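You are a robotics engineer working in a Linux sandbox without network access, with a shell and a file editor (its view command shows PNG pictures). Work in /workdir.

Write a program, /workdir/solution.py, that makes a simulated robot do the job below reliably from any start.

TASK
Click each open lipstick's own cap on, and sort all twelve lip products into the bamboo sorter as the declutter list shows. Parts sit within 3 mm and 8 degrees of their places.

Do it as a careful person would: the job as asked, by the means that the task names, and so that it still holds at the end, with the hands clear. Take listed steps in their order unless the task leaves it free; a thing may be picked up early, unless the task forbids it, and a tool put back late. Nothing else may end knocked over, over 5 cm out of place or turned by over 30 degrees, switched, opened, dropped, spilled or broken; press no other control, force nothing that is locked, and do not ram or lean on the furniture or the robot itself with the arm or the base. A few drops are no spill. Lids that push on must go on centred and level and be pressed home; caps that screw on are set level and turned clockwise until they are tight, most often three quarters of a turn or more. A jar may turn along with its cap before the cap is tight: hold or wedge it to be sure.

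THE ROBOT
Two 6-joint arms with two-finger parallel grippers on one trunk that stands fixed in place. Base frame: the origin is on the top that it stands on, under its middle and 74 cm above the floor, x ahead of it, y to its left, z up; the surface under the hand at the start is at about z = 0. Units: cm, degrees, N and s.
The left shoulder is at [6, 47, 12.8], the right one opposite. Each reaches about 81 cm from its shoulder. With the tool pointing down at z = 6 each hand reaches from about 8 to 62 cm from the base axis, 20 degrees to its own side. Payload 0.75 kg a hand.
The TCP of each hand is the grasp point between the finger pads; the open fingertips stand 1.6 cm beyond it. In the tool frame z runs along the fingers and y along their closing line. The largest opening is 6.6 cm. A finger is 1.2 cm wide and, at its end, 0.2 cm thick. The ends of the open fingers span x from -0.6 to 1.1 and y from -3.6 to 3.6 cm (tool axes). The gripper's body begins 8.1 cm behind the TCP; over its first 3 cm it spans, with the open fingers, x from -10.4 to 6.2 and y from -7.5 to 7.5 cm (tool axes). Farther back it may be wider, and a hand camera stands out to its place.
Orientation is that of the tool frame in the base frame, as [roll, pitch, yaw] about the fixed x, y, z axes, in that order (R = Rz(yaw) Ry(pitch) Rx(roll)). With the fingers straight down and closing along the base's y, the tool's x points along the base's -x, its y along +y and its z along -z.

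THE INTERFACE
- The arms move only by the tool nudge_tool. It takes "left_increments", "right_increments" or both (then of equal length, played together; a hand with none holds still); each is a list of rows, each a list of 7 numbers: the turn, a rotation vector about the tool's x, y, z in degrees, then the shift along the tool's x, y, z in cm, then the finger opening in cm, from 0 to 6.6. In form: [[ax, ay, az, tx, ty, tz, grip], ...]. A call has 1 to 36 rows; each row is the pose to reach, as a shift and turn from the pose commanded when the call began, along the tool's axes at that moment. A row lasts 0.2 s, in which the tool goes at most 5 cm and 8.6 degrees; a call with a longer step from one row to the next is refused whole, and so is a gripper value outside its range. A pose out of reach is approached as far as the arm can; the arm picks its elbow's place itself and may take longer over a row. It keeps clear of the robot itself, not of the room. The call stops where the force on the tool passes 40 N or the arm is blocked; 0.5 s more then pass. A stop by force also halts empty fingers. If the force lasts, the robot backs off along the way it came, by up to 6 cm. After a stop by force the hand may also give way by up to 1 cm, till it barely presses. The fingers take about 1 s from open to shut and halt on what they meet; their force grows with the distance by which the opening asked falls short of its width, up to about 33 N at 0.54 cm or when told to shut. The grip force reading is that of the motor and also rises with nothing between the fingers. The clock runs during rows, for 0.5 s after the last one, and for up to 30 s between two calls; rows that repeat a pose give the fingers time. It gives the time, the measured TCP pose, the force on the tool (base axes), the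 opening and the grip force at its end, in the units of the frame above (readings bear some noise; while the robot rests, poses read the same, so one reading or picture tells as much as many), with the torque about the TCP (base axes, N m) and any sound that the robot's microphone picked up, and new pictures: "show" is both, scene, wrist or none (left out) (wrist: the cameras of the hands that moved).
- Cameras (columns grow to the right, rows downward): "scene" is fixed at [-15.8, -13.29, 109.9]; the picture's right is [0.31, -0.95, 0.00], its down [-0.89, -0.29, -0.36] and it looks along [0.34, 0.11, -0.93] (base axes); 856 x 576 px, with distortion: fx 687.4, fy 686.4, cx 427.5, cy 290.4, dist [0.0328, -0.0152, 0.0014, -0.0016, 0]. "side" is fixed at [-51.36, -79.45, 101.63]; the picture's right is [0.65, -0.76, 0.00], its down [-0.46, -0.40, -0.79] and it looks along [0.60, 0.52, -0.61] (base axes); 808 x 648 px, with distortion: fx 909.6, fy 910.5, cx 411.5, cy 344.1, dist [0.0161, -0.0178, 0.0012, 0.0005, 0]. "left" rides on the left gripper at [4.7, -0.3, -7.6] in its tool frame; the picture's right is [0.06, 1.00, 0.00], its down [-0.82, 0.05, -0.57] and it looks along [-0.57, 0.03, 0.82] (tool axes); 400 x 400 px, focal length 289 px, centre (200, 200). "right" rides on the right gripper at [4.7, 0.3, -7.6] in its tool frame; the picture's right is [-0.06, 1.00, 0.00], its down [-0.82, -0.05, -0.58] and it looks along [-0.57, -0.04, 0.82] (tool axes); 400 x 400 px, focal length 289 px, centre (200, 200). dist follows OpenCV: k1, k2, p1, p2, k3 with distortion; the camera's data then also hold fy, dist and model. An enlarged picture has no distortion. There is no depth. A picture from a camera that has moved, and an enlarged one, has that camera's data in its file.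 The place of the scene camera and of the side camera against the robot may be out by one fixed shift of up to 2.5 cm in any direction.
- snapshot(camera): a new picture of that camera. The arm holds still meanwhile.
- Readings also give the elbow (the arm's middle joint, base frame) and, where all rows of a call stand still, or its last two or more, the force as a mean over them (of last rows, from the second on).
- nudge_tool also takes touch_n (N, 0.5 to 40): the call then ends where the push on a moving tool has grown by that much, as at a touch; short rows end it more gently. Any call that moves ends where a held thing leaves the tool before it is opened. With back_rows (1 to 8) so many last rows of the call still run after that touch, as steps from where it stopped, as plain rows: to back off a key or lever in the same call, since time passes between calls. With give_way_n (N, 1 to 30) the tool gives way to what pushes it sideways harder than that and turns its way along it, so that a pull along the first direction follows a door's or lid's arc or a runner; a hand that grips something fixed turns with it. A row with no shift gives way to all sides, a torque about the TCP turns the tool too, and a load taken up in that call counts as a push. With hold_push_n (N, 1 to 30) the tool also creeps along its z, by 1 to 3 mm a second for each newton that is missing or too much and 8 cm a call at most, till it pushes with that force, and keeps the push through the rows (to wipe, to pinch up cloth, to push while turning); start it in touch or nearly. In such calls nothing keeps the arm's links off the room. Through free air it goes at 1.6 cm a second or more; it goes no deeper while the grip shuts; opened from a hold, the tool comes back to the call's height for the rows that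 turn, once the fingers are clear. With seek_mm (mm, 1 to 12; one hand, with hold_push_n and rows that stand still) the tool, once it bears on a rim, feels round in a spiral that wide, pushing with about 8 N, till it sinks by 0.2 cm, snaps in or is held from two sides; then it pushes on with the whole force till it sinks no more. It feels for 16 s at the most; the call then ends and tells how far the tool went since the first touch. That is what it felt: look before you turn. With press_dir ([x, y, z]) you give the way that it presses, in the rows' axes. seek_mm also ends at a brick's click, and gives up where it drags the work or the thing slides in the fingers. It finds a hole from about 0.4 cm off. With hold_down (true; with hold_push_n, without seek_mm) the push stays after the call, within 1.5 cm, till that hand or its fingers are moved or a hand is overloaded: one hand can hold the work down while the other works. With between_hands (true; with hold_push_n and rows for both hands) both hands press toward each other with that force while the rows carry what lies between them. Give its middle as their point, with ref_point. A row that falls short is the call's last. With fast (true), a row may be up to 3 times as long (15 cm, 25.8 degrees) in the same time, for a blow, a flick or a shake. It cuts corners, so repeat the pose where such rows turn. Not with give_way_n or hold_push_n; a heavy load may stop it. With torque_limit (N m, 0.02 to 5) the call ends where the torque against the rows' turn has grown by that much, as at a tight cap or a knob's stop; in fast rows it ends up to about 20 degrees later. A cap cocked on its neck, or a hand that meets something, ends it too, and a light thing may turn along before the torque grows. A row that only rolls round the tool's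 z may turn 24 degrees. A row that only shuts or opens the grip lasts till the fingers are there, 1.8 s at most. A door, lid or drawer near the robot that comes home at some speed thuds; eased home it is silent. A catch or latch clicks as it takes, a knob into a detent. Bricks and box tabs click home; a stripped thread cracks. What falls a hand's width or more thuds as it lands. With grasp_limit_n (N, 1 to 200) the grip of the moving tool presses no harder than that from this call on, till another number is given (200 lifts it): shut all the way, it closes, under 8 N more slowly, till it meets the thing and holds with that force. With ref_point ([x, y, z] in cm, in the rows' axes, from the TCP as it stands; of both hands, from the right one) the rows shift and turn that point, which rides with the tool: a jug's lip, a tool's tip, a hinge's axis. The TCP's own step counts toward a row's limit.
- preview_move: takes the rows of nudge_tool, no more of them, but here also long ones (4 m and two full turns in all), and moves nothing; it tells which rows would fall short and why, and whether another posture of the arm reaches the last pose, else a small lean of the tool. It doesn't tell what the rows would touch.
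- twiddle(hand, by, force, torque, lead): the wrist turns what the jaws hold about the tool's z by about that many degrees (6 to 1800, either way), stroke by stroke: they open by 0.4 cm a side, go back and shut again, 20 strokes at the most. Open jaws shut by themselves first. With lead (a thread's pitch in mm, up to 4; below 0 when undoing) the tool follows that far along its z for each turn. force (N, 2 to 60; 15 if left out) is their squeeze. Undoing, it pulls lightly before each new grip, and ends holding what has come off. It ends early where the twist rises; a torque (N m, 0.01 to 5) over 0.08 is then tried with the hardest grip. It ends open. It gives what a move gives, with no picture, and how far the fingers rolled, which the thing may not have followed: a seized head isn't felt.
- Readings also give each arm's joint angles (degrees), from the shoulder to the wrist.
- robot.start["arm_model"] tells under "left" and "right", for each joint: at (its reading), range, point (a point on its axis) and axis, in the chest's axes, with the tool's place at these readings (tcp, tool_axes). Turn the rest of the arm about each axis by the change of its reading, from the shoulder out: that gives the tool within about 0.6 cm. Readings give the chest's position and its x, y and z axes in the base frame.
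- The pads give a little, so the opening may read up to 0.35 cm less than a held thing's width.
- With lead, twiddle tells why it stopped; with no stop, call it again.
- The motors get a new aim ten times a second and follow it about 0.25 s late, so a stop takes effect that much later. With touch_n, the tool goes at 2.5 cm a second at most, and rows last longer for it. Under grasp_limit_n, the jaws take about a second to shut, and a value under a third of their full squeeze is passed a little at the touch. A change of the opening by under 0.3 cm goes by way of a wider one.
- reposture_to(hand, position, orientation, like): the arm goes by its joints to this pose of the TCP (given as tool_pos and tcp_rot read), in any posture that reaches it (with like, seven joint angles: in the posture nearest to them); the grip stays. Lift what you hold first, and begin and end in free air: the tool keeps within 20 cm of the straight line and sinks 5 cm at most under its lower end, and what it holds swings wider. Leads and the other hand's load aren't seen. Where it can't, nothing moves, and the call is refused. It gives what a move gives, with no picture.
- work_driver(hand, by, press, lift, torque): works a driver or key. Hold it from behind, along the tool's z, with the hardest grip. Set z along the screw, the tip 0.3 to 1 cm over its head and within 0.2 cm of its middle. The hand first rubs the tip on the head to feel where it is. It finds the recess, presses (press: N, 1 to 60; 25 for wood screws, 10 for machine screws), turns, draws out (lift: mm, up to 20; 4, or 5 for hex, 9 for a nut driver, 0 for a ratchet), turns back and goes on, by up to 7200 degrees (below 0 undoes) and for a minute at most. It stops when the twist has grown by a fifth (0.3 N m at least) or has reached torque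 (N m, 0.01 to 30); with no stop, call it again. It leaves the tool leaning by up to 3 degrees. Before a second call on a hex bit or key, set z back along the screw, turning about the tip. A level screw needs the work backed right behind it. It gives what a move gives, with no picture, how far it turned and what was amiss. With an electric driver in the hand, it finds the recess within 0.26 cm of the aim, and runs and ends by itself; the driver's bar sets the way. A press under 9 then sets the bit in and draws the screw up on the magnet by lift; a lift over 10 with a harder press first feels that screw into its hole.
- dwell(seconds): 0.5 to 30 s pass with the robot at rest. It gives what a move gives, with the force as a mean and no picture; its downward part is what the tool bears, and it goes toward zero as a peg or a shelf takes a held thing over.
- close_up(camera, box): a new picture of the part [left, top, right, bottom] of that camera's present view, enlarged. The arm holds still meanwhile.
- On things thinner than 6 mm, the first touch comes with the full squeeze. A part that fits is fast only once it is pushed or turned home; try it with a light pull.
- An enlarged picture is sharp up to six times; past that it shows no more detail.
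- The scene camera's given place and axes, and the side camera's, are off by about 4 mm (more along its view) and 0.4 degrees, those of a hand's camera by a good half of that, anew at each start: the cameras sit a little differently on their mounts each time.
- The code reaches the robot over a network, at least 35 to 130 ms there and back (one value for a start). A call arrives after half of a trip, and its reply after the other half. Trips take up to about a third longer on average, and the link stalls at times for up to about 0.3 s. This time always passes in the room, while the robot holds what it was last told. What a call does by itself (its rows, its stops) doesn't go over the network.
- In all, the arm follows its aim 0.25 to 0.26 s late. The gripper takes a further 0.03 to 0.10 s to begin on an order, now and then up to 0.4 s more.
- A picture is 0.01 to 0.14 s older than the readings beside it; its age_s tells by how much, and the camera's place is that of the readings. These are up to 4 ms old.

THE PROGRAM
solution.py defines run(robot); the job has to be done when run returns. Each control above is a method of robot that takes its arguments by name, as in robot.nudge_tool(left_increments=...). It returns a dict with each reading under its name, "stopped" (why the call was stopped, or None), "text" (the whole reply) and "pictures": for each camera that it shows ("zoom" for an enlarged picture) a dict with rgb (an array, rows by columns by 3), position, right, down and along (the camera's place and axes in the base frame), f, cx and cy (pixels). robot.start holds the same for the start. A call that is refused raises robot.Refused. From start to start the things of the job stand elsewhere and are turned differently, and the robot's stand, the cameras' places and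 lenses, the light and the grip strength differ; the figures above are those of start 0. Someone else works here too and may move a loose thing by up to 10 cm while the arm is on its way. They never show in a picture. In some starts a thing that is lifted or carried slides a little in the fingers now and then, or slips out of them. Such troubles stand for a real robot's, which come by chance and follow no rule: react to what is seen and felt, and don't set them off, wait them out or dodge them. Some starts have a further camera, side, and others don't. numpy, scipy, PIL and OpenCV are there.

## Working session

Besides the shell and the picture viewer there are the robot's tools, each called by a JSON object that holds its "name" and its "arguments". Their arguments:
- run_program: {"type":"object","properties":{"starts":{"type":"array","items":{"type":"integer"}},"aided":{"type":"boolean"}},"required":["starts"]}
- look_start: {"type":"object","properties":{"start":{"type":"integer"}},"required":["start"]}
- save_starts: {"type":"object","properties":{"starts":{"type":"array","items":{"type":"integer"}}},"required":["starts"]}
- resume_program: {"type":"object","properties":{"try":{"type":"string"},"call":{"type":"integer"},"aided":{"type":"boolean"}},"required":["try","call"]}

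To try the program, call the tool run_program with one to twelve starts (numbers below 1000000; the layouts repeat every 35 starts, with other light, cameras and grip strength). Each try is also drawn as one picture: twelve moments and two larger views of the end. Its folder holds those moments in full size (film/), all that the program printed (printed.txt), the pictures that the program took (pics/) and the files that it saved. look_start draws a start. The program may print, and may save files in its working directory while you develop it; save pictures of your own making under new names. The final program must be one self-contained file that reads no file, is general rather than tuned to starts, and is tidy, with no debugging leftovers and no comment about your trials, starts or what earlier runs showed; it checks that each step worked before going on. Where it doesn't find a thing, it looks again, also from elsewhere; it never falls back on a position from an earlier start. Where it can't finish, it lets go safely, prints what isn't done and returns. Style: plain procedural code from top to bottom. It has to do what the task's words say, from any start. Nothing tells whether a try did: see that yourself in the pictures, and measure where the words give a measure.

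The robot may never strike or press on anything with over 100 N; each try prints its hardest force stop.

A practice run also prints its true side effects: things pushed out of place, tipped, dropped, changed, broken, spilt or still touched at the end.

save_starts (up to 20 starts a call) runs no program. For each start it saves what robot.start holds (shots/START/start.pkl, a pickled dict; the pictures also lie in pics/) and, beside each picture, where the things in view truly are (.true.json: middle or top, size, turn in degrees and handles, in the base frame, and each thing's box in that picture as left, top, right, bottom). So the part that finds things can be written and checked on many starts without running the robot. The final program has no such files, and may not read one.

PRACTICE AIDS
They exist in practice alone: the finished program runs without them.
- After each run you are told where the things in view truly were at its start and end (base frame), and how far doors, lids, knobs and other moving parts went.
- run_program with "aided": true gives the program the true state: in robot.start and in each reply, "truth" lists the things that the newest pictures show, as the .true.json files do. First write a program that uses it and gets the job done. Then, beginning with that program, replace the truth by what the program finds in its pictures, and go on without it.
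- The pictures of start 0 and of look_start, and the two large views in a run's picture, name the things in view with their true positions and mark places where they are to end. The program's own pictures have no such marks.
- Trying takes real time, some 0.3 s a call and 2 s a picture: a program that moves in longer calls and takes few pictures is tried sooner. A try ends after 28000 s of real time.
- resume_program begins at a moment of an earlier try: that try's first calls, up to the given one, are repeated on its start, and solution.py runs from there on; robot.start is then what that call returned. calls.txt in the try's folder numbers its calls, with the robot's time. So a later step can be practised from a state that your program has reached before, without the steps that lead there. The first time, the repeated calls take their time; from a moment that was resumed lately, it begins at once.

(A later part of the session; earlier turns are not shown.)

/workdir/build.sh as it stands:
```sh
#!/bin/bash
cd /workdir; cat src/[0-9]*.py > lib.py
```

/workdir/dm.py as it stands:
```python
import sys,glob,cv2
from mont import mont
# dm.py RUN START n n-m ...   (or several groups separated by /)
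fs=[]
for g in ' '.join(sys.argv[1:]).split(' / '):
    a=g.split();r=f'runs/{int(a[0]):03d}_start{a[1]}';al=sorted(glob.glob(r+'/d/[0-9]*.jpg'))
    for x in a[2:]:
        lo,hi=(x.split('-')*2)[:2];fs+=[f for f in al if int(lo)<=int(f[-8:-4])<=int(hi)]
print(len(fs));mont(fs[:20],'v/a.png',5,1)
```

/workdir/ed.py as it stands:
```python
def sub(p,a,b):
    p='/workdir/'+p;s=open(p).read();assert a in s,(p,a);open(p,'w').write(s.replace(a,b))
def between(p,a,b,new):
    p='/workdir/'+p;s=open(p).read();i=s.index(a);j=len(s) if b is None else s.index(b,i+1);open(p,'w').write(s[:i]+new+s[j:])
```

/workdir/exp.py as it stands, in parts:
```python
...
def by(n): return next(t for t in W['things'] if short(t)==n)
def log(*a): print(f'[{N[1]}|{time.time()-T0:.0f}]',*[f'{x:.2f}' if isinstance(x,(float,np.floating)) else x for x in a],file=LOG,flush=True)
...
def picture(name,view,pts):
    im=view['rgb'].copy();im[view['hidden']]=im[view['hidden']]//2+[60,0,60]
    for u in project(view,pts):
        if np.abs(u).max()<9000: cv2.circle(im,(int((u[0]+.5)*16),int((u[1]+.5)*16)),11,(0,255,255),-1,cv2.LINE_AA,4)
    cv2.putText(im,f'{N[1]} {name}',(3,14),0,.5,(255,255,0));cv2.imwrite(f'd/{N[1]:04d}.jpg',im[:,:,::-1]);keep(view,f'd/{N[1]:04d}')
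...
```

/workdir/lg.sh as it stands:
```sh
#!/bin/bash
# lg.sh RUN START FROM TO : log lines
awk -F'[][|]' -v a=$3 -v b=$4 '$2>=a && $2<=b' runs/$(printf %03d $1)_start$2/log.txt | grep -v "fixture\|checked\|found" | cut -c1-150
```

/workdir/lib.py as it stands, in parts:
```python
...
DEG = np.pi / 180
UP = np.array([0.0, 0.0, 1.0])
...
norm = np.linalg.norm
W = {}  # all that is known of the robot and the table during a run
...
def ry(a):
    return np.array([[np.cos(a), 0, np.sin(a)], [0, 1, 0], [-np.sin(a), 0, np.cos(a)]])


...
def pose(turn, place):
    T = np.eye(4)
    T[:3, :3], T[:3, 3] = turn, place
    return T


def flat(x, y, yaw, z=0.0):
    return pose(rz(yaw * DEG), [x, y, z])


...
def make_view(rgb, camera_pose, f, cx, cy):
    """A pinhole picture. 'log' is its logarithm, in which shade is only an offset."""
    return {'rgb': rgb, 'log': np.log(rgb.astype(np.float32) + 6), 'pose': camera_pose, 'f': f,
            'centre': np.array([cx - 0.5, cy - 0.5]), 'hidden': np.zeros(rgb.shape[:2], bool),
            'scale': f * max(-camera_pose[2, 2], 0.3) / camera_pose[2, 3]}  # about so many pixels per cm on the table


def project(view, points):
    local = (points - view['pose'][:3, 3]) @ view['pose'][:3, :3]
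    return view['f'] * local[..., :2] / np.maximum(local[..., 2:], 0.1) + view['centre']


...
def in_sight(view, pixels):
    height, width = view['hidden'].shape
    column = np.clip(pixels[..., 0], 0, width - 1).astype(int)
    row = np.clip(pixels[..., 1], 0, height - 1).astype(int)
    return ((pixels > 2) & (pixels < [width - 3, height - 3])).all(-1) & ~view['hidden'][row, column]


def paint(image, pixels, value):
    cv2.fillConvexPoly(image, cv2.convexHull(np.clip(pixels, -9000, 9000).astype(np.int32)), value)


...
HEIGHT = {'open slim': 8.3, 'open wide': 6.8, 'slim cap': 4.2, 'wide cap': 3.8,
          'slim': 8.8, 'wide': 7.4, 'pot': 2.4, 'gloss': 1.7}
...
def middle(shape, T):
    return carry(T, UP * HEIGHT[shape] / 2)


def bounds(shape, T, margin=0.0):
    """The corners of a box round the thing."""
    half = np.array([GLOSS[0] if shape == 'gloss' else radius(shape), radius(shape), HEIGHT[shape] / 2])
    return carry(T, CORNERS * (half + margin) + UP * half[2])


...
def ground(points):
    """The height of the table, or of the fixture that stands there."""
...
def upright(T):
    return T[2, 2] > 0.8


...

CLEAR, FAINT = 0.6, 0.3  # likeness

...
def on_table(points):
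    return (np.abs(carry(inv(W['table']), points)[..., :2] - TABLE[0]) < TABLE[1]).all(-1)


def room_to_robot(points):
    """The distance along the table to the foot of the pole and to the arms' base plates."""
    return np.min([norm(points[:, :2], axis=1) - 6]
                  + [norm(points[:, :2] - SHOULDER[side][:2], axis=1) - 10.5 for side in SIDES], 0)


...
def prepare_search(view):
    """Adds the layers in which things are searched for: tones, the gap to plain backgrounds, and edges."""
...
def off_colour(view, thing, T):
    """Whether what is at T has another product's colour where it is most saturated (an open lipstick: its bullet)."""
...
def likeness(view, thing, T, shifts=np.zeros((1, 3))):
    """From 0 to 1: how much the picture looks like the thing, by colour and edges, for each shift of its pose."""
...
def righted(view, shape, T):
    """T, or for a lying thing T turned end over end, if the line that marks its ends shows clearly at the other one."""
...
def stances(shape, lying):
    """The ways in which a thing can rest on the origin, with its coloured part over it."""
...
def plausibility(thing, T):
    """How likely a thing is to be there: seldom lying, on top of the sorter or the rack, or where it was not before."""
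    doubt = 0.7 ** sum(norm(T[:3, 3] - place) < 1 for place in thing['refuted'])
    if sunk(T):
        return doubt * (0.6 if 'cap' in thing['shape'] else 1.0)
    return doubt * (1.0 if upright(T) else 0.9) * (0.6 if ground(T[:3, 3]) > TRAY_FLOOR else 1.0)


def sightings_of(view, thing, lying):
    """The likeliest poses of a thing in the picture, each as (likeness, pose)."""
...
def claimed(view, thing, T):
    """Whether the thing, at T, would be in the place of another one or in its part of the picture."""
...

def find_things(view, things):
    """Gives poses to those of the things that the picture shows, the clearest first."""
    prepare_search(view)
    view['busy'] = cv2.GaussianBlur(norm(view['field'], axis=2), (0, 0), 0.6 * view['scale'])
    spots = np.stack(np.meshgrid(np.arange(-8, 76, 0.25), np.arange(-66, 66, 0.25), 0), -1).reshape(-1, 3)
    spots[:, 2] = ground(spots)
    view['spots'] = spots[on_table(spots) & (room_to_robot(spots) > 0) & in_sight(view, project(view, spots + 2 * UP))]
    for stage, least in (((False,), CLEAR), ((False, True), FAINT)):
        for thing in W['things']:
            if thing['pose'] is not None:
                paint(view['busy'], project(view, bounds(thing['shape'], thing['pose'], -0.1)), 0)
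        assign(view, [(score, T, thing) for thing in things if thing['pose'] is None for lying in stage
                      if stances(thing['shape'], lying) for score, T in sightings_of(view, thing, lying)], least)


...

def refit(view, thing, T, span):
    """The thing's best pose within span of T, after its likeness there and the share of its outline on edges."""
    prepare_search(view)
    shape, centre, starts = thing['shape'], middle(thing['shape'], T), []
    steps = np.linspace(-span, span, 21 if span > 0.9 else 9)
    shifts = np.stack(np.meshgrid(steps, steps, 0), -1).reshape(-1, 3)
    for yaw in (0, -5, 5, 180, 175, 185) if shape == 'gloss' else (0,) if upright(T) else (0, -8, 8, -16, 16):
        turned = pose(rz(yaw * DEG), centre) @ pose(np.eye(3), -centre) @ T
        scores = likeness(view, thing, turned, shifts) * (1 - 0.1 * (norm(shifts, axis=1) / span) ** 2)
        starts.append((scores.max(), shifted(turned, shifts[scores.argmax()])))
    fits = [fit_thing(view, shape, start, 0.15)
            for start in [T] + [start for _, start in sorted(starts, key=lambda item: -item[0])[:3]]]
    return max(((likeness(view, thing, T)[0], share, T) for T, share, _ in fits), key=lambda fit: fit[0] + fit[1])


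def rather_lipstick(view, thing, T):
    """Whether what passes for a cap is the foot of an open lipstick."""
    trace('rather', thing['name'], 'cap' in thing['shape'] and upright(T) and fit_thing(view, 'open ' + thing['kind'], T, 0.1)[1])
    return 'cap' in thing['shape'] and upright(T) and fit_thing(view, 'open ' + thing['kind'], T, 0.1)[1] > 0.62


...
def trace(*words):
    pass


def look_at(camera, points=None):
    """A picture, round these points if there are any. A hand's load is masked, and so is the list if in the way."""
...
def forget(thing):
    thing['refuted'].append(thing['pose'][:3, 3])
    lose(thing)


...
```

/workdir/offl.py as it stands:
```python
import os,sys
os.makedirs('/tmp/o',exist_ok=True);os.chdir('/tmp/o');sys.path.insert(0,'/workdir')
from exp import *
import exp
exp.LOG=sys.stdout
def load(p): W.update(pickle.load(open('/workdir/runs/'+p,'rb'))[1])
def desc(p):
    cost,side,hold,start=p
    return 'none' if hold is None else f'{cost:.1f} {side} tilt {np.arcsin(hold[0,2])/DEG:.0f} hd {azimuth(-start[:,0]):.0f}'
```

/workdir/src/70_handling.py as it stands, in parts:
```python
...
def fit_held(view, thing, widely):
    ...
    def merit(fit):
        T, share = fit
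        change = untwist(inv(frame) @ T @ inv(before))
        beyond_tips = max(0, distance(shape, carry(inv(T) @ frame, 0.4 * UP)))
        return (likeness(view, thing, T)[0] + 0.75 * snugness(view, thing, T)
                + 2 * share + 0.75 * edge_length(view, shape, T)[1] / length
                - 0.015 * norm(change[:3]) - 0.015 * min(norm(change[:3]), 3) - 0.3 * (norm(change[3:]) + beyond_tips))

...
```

```bash
cd /workdir && sed -i 's/- 0.015 \* min(norm(change\[:3\]), 3)/- 0.025 * min(norm(change[:3]), 3)/' src/70_handling.py && ./build.sh && ./lg.sh 53 2129 213 500 | grep -i "sand" | grep -v "found\|held" | cut -c1-150; python3 dm.py 53 2129 252 268 383 400 403 404-432 447-473; ls runs/053_start2129/pics | wc -l;  ls runs/053_start2129/d/surv*
```

```text
[237|656] borne sand 0.38 0.44 [ 45.51 -25.7   -0.  ] 
[239|667] == plan sandC 0.23 left -> [18.5  4.   0. ]
[252|705] locate sandC 0.09 0.23 [18.42  3.55 -0.  ] moved [-0.05 -0.39 -0.  ]
[268|749] borne sandC 0.40 0.57 [20.42  6.25 -0.  ] 
[381|1003] == plan sandC 0.31 left tilt 12.00 heading -72.00 [20.47  6.12  4.46] -> [21.5 -0.5  0. ]
[383|1007] locate sandC 0.09 0.12 [21.47  7.64 -0.  ] moved [ 1.05  1.39 -0.  ]
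[400|1039] borne sandC 0.27 0.29 [43.55 20.36 -0.  ] 
[403|1049] borne sandC 0.28 0.40 [21.95 17.26 -0.  ] 
[406|1059] borne sandC 0.30 0.32 [29.23 43.78  0.  ] 
[409|1067] borne sandC 0.35 0.42 [21.57  7.5   0.  ] 
[410|1068] borne sand 0.46 0.76 [21.28  7.26  0.7 ] lying
[413|1075] borne sandC 0.44 0.45 [-4.07  4.29 -0.  ] 
[429|1122] == plan sand 2.37 left tilt 62.00 heading -126.90 [18.83  4.    1.72] -> [21.5  8.5  0. ]
[432|1134] locate sand 0.28 0.41 [21.24  7.16  0.69] moved [-0.04 -0.11 -0.  ]
[447|1165] borne sand 0.34 0.39 [19.68  5.25 -0.  ] 
[450|1177] borne sandC 0.29 0.38 [21.87 17.27 -0.  ] 
[459|1211] borne sand 0.33 0.50 [45.32 30.25  2.9 ] lying
[460|1212] borne sandC 0.30 0.32 [29.22 43.77  0.  ] 
[463|1219] borne sandC 0.26 0.24 [43.47 20.65 -0.  ] 
[464|1219] borne sandC 0.42 0.32 [42.1  17.61  0.69] lying
[469|1234] borne sandC 0.39 0.53 [19.51  5.36 -0.  ] 
[469|1235] == plan sand 3.79 left tilt 56.00 heading -125.40 [42.91 26.87  3.83] -> [12.5  5.5  0. ]
[473|1248] locate sand 0.12 0.26 [43.93 31.68  2.9 ] moved [-1.39  1.43 -0.  ]
18
860
runs/053_start2129/d/survey0063.jpg
runs/053_start2129/d/survey0063.pkl
runs/053_start2129/d/survey0213.jpg
runs/053_start2129/d/survey0213.pkl
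runs/053_start2129/d/survey0267.jpg
runs/053_start2129/d/survey0267.pkl
runs/053_start2129/d/survey0397.jpg
runs/053_start2129/d/survey0397.pkl
runs/053_start2129/d/survey0446.jpg
runs/053_start2129/d/survey0446.pkl
runs/053_start2129/d/survey0487.jpg
runs/053_start2129/d/survey0487.pkl
runs/053_start2129/d/survey0608.jpg
runs/053_start2129/d/survey0608.pkl
runs/053_start2129/d/survey1026.jpg
runs/053_start2129/d/survey1026.pkl
```

View /workdir/v/a.png

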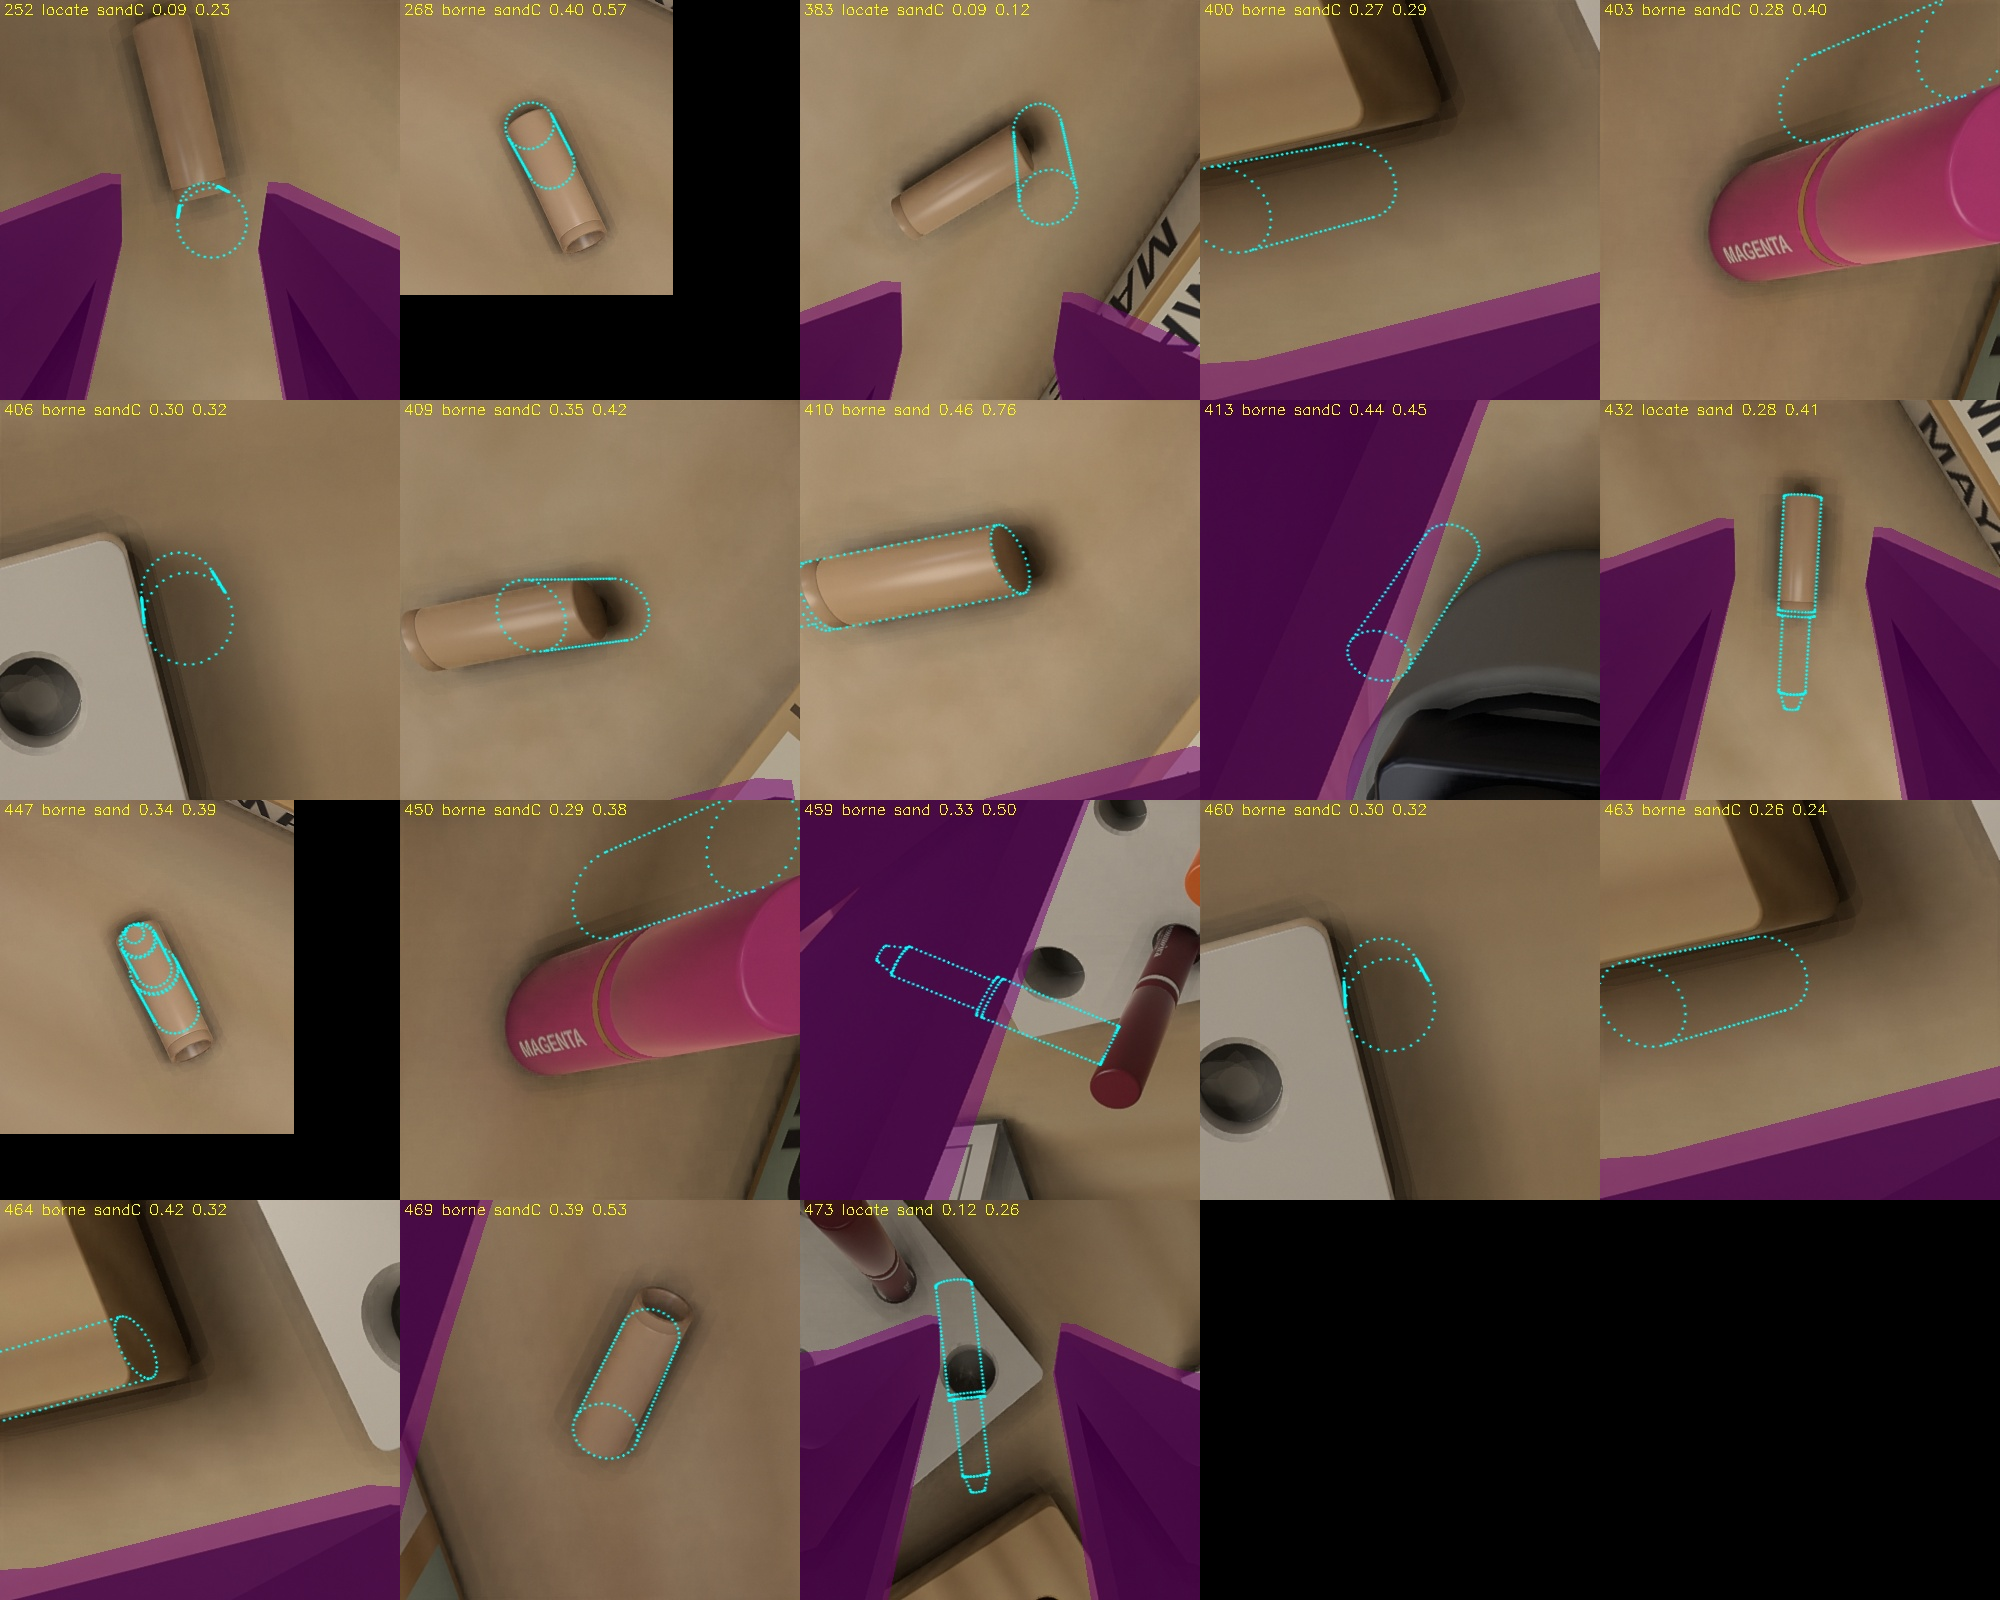

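```bash
cd /workdir && ls runs/053_start2129/s*.pkl | tr '\n' ' '; cat > t_sand.py <<'E'
from offl import *
import glob
def lv(p):
    v=pickle.load(open(p,'rb'));v['log']=np.log(v['rgb'].astype(np.float32)+6);return v
ss=sorted(int(p.split('/s')[-1][:-4]) for p in glob.glob('/workdir/runs/053_start2129/s*.pkl'))
for n in (267,446,1026):
    load(f'053_start2129/s{[s for s in ss if s>=n][0]}.pkl');view=lv(f'/workdir/runs/053_start2129/d/survey{n:04d}.pkl')
    for t in (by('sand'),by('sandC')): t['pose']=None;t['refuted']=[]
    prepare_search(view)
    view['busy'] = cv2.GaussianBlur(norm(view['field'], axis=2), (0, 0), 0.6 * view['scale'])
    spots = np.stack(np.meshgrid(np.arange(-8, 76, 0.25), np.arange(-66, 66, 0.25), 0), -1).reshape(-1, 3)
    spots[:, 2] = ground(spots)
    view['spots'] = spots[on_table(spots) & (room_to_robot(spots) > 0) & in_sight(view, project(view, spots + 2 * UP))]
    for thing in W['things']:
        if thing['pose'] is not None: paint(view['busy'], project(view, bounds(thing['shape'], thing['pose'], -0.1)), 0)
    print(n,view['scale'],view['rgb'].shape)
    for nm in ('sand','sandC'):
        for ly in (False,True):
            print(nm,ly,[(round(s,2),*middle(by(nm)['shape'],T)[:2].round(1)) for s,T in sorted(sightings_of(view,by(nm),ly),key=lambda o:-o[0])[:5]].__repr__().replace('np.float64',''))
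    for nm,c in (('sand',[46.8,42.5]),('sandC',[20,5.8])):
        t=by(nm);sh=np.stack(np.meshgrid(*[np.arange(-1.5,1.6,.15)]*2,0),-1).reshape(-1,3);best=[]
        for yaw in range(0,360,4):
            T=flat(*c,yaw)@pose(ry(90*DEG),[-HEIGHT[t['shape']]/2,0,.695]);s=likeness(view,t,T,sh);best.append((s.max(),yaw,sh[s.argmax()]))
        print('true',nm,max(best,key=lambda b:b[0]))
    if n==446: cv2.imwrite('/workdir/v/a.png',cv2.resize(view['rgb'][:,:450,::-1],None,fx=2.5,fy=2.5,interpolation=cv2.INTER_CUBIC))
E
export OMP_NUM_THREADS=1 OPENBLAS_NUM_THREADS=1; python3 t_sand.py
```

```text
runs/053_start2129/s100.pkl runs/053_start2129/s1012.pkl runs/053_start2129/s1055.pkl runs/053_start2129/s129.pkl runs/053_start2129/s239.pkl runs/053_start2129/s293.pkl runs/053_start2129/s322.pkl runs/053_start2129/s352.pkl runs/053_start2129/s381.pkl runs/053_start2129/s429.pkl runs/053_start2129/s469.pkl runs/053_start2129/s512.pkl runs/053_start2129/s534.pkl runs/053_start2129/s559.pkl runs/053_start2129/s590.pkl runs/053_start2129/s635.pkl runs/053_start2129/s659.pkl runs/053_start2129/s682.pkl runs/053_start2129/s70.pkl runs/053_start2129/s705.pkl runs/053_start2129/s732.pkl runs/053_start2129/s759.pkl runs/053_start2129/s782.pkl runs/053_start2129/s812.pkl runs/053_start2129/s845.pkl runs/053_start2129/s867.pkl runs/053_start2129/s890.pkl runs/053_start2129/s929.pkl runs/053_start2129/s957.pkl 267 15.082201271685463 (1356, 2044, 3)
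sand False [((0.32), (19.7), (5.2)), ((0.26), (18.8), (4.1)), ((0.2), (16.6), (19.4)), ((0.2), (-5.8), (-1.9)), ((0.17), (26.4), (36.2))]
sand True [((0.21), (20.9), (7.4)), ((0.19), (18.9), (4.2)), ((0.11), (30.6), (-6.6)), ((0.1), (26.7), (-16.5)), ((0.07), (30.0), (-8.4))]
sandC False [((0.36), (20.3), (6.1)), ((0.32), (18.8), (4.1)), ((0.27), (-5.8), (2.3)), ((0.24), (27.2), (-16.7)), ((0.18), (-6.1), (-1.6))]
sandC True [((0.4), (20.0), (5.7)), ((0.2), (20.7), (5.5)), ((0.16), (27.8), (-16.0)), ((0.11), (26.3), (-1.2)), ((0.08), (28.5), (-8.2))]
true sand (np.float64(0.2221368871191049), 308, array([1.5 , 0.75, 0.  ]))
true sandC (np.float64(0.4314709012145195), 236, array([-0.15, -0.15,  0.  ]))
446 15.082201271685463 (1356, 2044, 3)
sand False [((0.33), (19.7), (5.2)), ((0.25), (18.8), (4.1)), ((0.19), (16.6), (19.4)), ((0.18), (-5.8), (-2.1)), ((0.12), (42.0), (33.2))]
sand True [((0.2), (21.2), (7.7)), ((0.19), (18.9), (4.2)), ((0.1), (30.6), (-6.6)), ((0.1), (26.6), (-16.5)), ((0.08), (30.0), (-8.4))]
sandC False [((0.36), (20.3), (6.1)), ((0.32), (18.8), (4.1)), ((0.27), (-5.8), (2.3)), ((0.23), (23.5), (15.4)), ((0.16), (-6.1), (-1.6))]
sandC True [((0.4), (20.0), (5.7)), ((0.18), (20.6), (5.8)), ((0.17), (27.6), (-16.0)), ((0.11), (26.3), (-1.2)), ((0.1), (29.2), (-12.4))]
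true sand (np.float64(0.24921298710116851), 296, array([ 0.15, -0.3 ,  0.  ]))
true sandC (np.float64(0.4285831741562637), 236, array([-0.15, -0.15,  0.  ]))
1026 15.082201271685463 (1356, 2044, 3)
sand False [((0.28), (19.4), (4.9)), ((0.22), (18.5), (3.8)), ((0.2), (-5.8), (-1.9)), ((0.15), (63.9), (-18.7)), ((0.09), (35.7), (12.7))]
sand True [((0.2), (20.9), (7.4)), ((0.2), (26.9), (-3.7)), ((0.15), (29.5), (-16.0)), ((0.14), (21.2), (7.5)), ((0.1), (29.6), (-11.0))]
sandC False [((0.37), (20.3), (6.1)), ((0.32), (18.8), (4.1)), ((0.26), (-5.8), (2.3)), ((0.17), (-6.1), (-1.6)), ((0.15), (28.9), (20.1))]
sandC True [((0.24), (19.5), (5.5)), ((0.21), (29.0), (22.8)), ((0.21), (20.7), (5.5)), ((0.12), (29.0), (-9.1)), ((0.11), (28.9), (20.1))]
true sand (np.float64(0.24739318803120838), 296, array([ 0.15, -0.3 ,  0.  ]))
true sandC (np.float64(0.43488435656691693), 236, array([-0.15, -0.15,  0.  ]))
```

View /workdir/v/a.png

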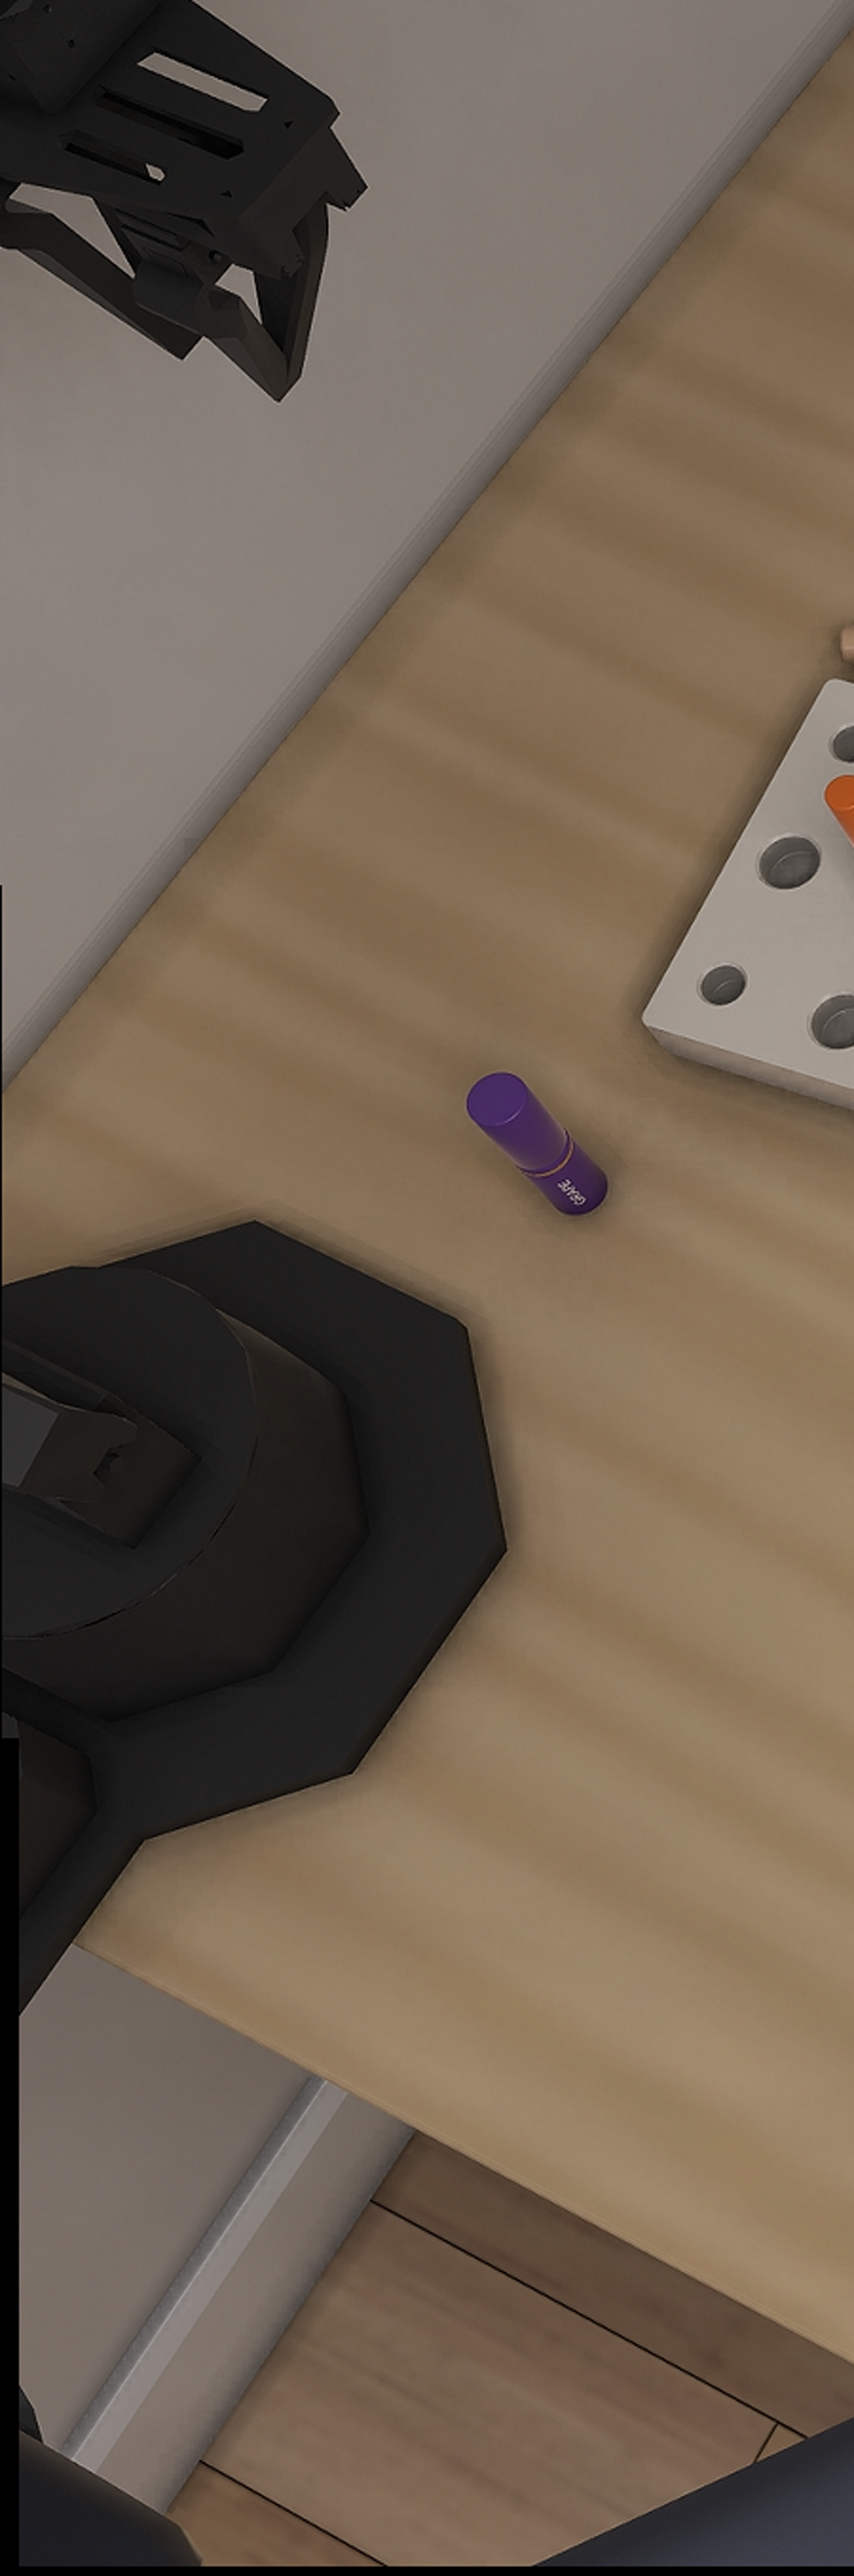

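```bash
cd /workdir && grep -n "refuted" src/*.py && python3 - <<'E'
from ed import *
sub('src/70_handling.py',"thing['refuted'].append(thing['pose'][:3, 3])","thing['refuted'].append(thing['pose'])")
p='src/55_finding.py'
sub(p,"""    doubt = 0.7 ** sum(norm(T[:3, 3] - place) < 1 for place in thing['refuted'])
""","""    doubt = 0.7 ** sum(norm((T - wrong)[:3, 3]) < 1 and upright(T) == upright(wrong) for wrong in thing['refuted'])
""")
sub(p,"CLEAR, FAINT = 0.6, 0.3  # likeness","CLEAR, FAINT, SLIGHT = 0.6, 0.3, 0.15  # likeness")
s=open(p).read()
a=s.index('def find_things');b=s.index('def refit')
s=s[:a]+'''def changes(view):
    """Where the picture differs from the earlier one of the same view."""
    difference = cv2.GaussianBlur(view['log'] - view['earlier'], (0, 0), 0.1 * view['scale'])
    difference = norm(difference - np.median(difference[::8, ::8], (0, 1)), axis=2)
    return cv2.GaussianBlur(difference, (0, 0), 0.5 * view['scale']) > 0.1


def find_things(view, things):
    """Gives poses to those of the things that the picture shows: the clearest first, then what has newly appeared."""
    prepare_search(view)
    busy = cv2.GaussianBlur(norm(view['field'], axis=2), (0, 0), 0.6 * view['scale'])
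    spots = np.stack(np.meshgrid(np.arange(-8, 76, 0.25), np.arange(-66, 66, 0.25), 0), -1).reshape(-1, 3)
    spots[:, 2] = ground(spots)
    view['spots'] = spots[on_table(spots) & (room_to_robot(spots) > 0) & in_sight(view, project(view, spots + 2 * UP))]
    stages = [((False,), CLEAR, 1), ((False, True), FAINT, 1)]
    if view.get('earlier') is not None:
        stages.insert(1, ((False, True), SLIGHT, changes(view)))
    for stage, least, region in stages:
        view['busy'] = busy * region
        for thing in W['things']:
            if thing['pose'] is not None:
                paint(view['busy'], project(view, bounds(thing['shape'], thing['pose'], -0.1)), 0)
        assign(view, [(score, T, thing) for thing in things if thing['pose'] is None for lying in stage
                      if stances(thing['shape'], lying) for score, T in sightings_of(view, thing, lying)], least)


def assign(view, options, least):
    """Takes the likeliest options that do not clash. Faint ones and caps must hold up in an enlarged picture."""
    passable = []
    for score, T, thing in sorted(options, key=lambda option: -option[0]):
        if score <= least or thing['pose'] is not None or claimed(view, thing, T) or off_colour(view, thing, T):
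            continue
        if score < CLEAR or 'cap' in thing['shape'] or not upright(T):
            closer = look_at(view['camera'], bounds(thing['shape'], T, 1.8))
            resemblance, share, T = refit(closer, thing, T, 1.0)
            trace('borne', thing, closer, T, resemblance, share)
            if (resemblance < min(least, FAINT) or share < 0.48
                    or rather_lipstick(closer, thing, T) or off_colour(closer, thing, T)):
                continue
            T = righted(closer, thing['shape'], T)
            if score < CLEAR and share < 0.62:
                passable += [(T, thing)] * (least >= FAINT)
                continue
        thing['pose'] = T
    for T, thing in passable:
        if thing['pose'] is None and not claimed(view, thing, T):
            thing['pose'] = T


'''+s[b:]
open(p,'w').write(s)
p='src/80_job.py'
sub(p,"""    prepare_search(view)
    nearby =""","""    prepare_search(view)
    view['earlier'] = W.get('first_survey')
    W.setdefault('first_survey', view['log'])
    nearby =""")
E
./build.sh; sed -n '/^def scene_view/,/^def /p' lib.py; cat > t_sand2.py <<'E'
from offl import *
import glob
def lv(p):
    v=pickle.load(open(p,'rb'));v['log']=np.log(v['rgb'].astype(np.float32)+6);return v
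R='/workdir/runs/053_start2129'
ss=sorted(int(p.split('/s')[-1][:-4]) for p in glob.glob(R+'/s*.pkl'));first=lv(R+'/d/survey0063.pkl')
for n in (213,267,446,1026):
    load(f'053_start2129/s{[s for s in ss if s>=n][0]}.pkl');view=lv(f'{R}/d/survey{n:04d}.pkl');view['earlier']=first['log']
    def crop(camera,points):
        px=project(view,points);lo=np.maximum(px.min(0),0).astype(int);hi=px.max(0).astype(int);k=2
        im=cv2.resize(view['rgb'][lo[1]:hi[1],lo[0]:hi[0]],None,fx=k,fy=k,interpolation=cv2.INTER_CUBIC)
        return dict(make_view(im,view['pose'],view['f']*k,*((view['centre']+.5-lo)*k)),camera='scene')
    lib.look_at=crop
    ts=[by('sand'),by('sandC')]
    for t in ts: t['pose']=None;t['refuted']=[]
    print('==',n);t0=time.time();find_things(view,ts);print(time.time()-t0,[None if t['pose'] is None else middle(t['shape'],t['pose']) for t in ts])
    if n==446:
        im=view['rgb'].copy();im[~changes(view)]//=3;cv2.imwrite('/workdir/v/a.png',im[:,:,::-1])
E
export OMP_NUM_THREADS=1 OPENBLAS_NUM_THREADS=1; python3 t_sand2.py
```

```text
src/55_finding.py:52:                 'pose': None, 'last_place': None, 'refuted': [], 'tried': [],
src/55_finding.py:56:            cap = dict(thing, name=name + "'s cap", shape=kind + ' cap', refuted=[], tried=[])
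src/55_finding.py:232:    doubt = 0.7 ** sum(norm(T[:3, 3] - place) < 1 for place in thing['refuted'])
src/70_handling.py:58:    thing['refuted'].append(thing['pose'][:3, 3])
src/70_handling.py:160:    thing.update(in_hand=in_hand, pose=None, refuted=[], fumbles=0, misses=0)
src/80_job.py:176:                if thing['pose'] is not None and not is_sorted(thing) and not thing['refuted']]
def scene_view(around=None, detail=34):
    """A picture from the scene camera. Round given points it is pieced together at detail pixels per cm."""
    lens = {'pose': W['scene_pose'], **W['lens']['scene']}
    size = lens['size']
    if around is None:
        picture = call('close_up', camera='scene', box=[0, 0, *size.tolist()])['pictures']['zoom']
        return dict(make_view(picture['rgb'], lens['pose'], picture['f'], picture['cx'], picture['cy']), camera='scene')
    pixels = np.clip(project(lens, np.asarray(around, float)), 0, size)
    low, high = pixels.min(0), pixels.max(0)
    zoom = np.clip(detail / pixels_per_cm(lens, np.mean(around, 0)), 1, 6)
    counts = np.maximum(1, np.ceil((high - low) * zoom / size - 0.15)).astype(int)
    cell = (high - low) / counts
    f, centre = lens['f'] * zoom, (lens['centre'] - low) * zoom
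    rgb = np.zeros((*np.ceil((high - low) * zoom).astype(int)[::-1], 3), np.uint8)
    covered = np.zeros(rgb.shape[:2], bool)
    for index in itertools.product(*map(range, counts)):
        box = np.clip([low + cell * index - 5, low + cell * (np.array(index) + 1) + 5], 0, size)
        picture = call('close_up', camera='scene', box=box.round().astype(int).ravel().tolist())['pictures']['zoom']
        k = f / picture['f']
        affine = np.c_[k * np.eye(2), centre - 0.5 - k * (np.array([picture['cx'], picture['cy']]) - 0.5)]
        inside = cv2.warpAffine(np.full(picture['rgb'].shape[:2], 255, np.uint8), affine, rgb.shape[1::-1]) == 255
        rgb[inside] = cv2.warpAffine(picture['rgb'], affine, rgb.shape[1::-1], flags=cv2.INTER_CUBIC,
                                     borderMode=cv2.BORDER_REPLICATE)[inside]
        covered |= inside
    return dict(make_view(rgb, lens['pose'], f, *centre), camera='scene', hidden=~covered)


def place_scene_camera(view, sorter):
== 213
[0|3] borne sandC 0.27 0.51 [48.26 43.2   0.69] lying
[0|4] mark 0.00 0.01
[0|4] borne sandC 0.27 0.46 [47.3  42.66  0.7 ] lying
[0|4] borne sandC 0.23 0.32 [45.68 38.11  0.7 ] lying
[0|4] borne sandC 0.21 0.43 [49.66 38.75  0.7 ] lying
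[0|4] borne sand 0.21 0.34 [44.92 42.69  0.7 ] lying
[0|4] borne sandC 0.18 0.27 [45.74 35.84 -0.  ] 
[0|4] borne sand 0.21 0.30 [45.2  42.87  0.7 ] lying
[0|4] borne sand 0.20 0.33 [45.6  39.08  0.7 ] lying
[0|4] borne sandC 0.23 0.33 [45.55 42.09  0.69] lying
[0|4] borne sandC 0.15 0.25 [23.5  46.25  0.  ] 
5.785896301269531 [None, None]
== 267
[0|9] borne sandC 0.49 0.75 [18.71  4.    0.69] lying
[0|9] mark 0.15 0.01
[0|9] borne sand 0.20 0.36 [46.21 42.74  0.69] lying
[0|10] borne sand 0.20 0.28 [45.52 39.09  0.7 ] lying
4.598749399185181 [None, array([19.97,  5.67,  0.69])]
== 446
[0|14] borne sandC 0.50 0.77 [18.71  3.99  0.69] lying
[0|14] mark 0.15 0.01
[0|14] borne sand 0.25 0.32 [44.88 42.78  0.7 ] lying
[0|14] borne sand 0.23 0.45 [45.48 37.62  0.69] lying
[0|14] borne sand 0.30 0.63 [44.92 45.73  0.69] lying
3.70539927482605 [array([46.9 , 42.08,  0.69]), array([19.97,  5.67,  0.7 ])]
== 1026
[0|17] borne sandC 0.52 0.77 [18.7   4.    0.69] lying
[0|17] mark 0.15 0.00
3.8537065982818604 [None, array([19.97,  5.67,  0.7 ])]
```

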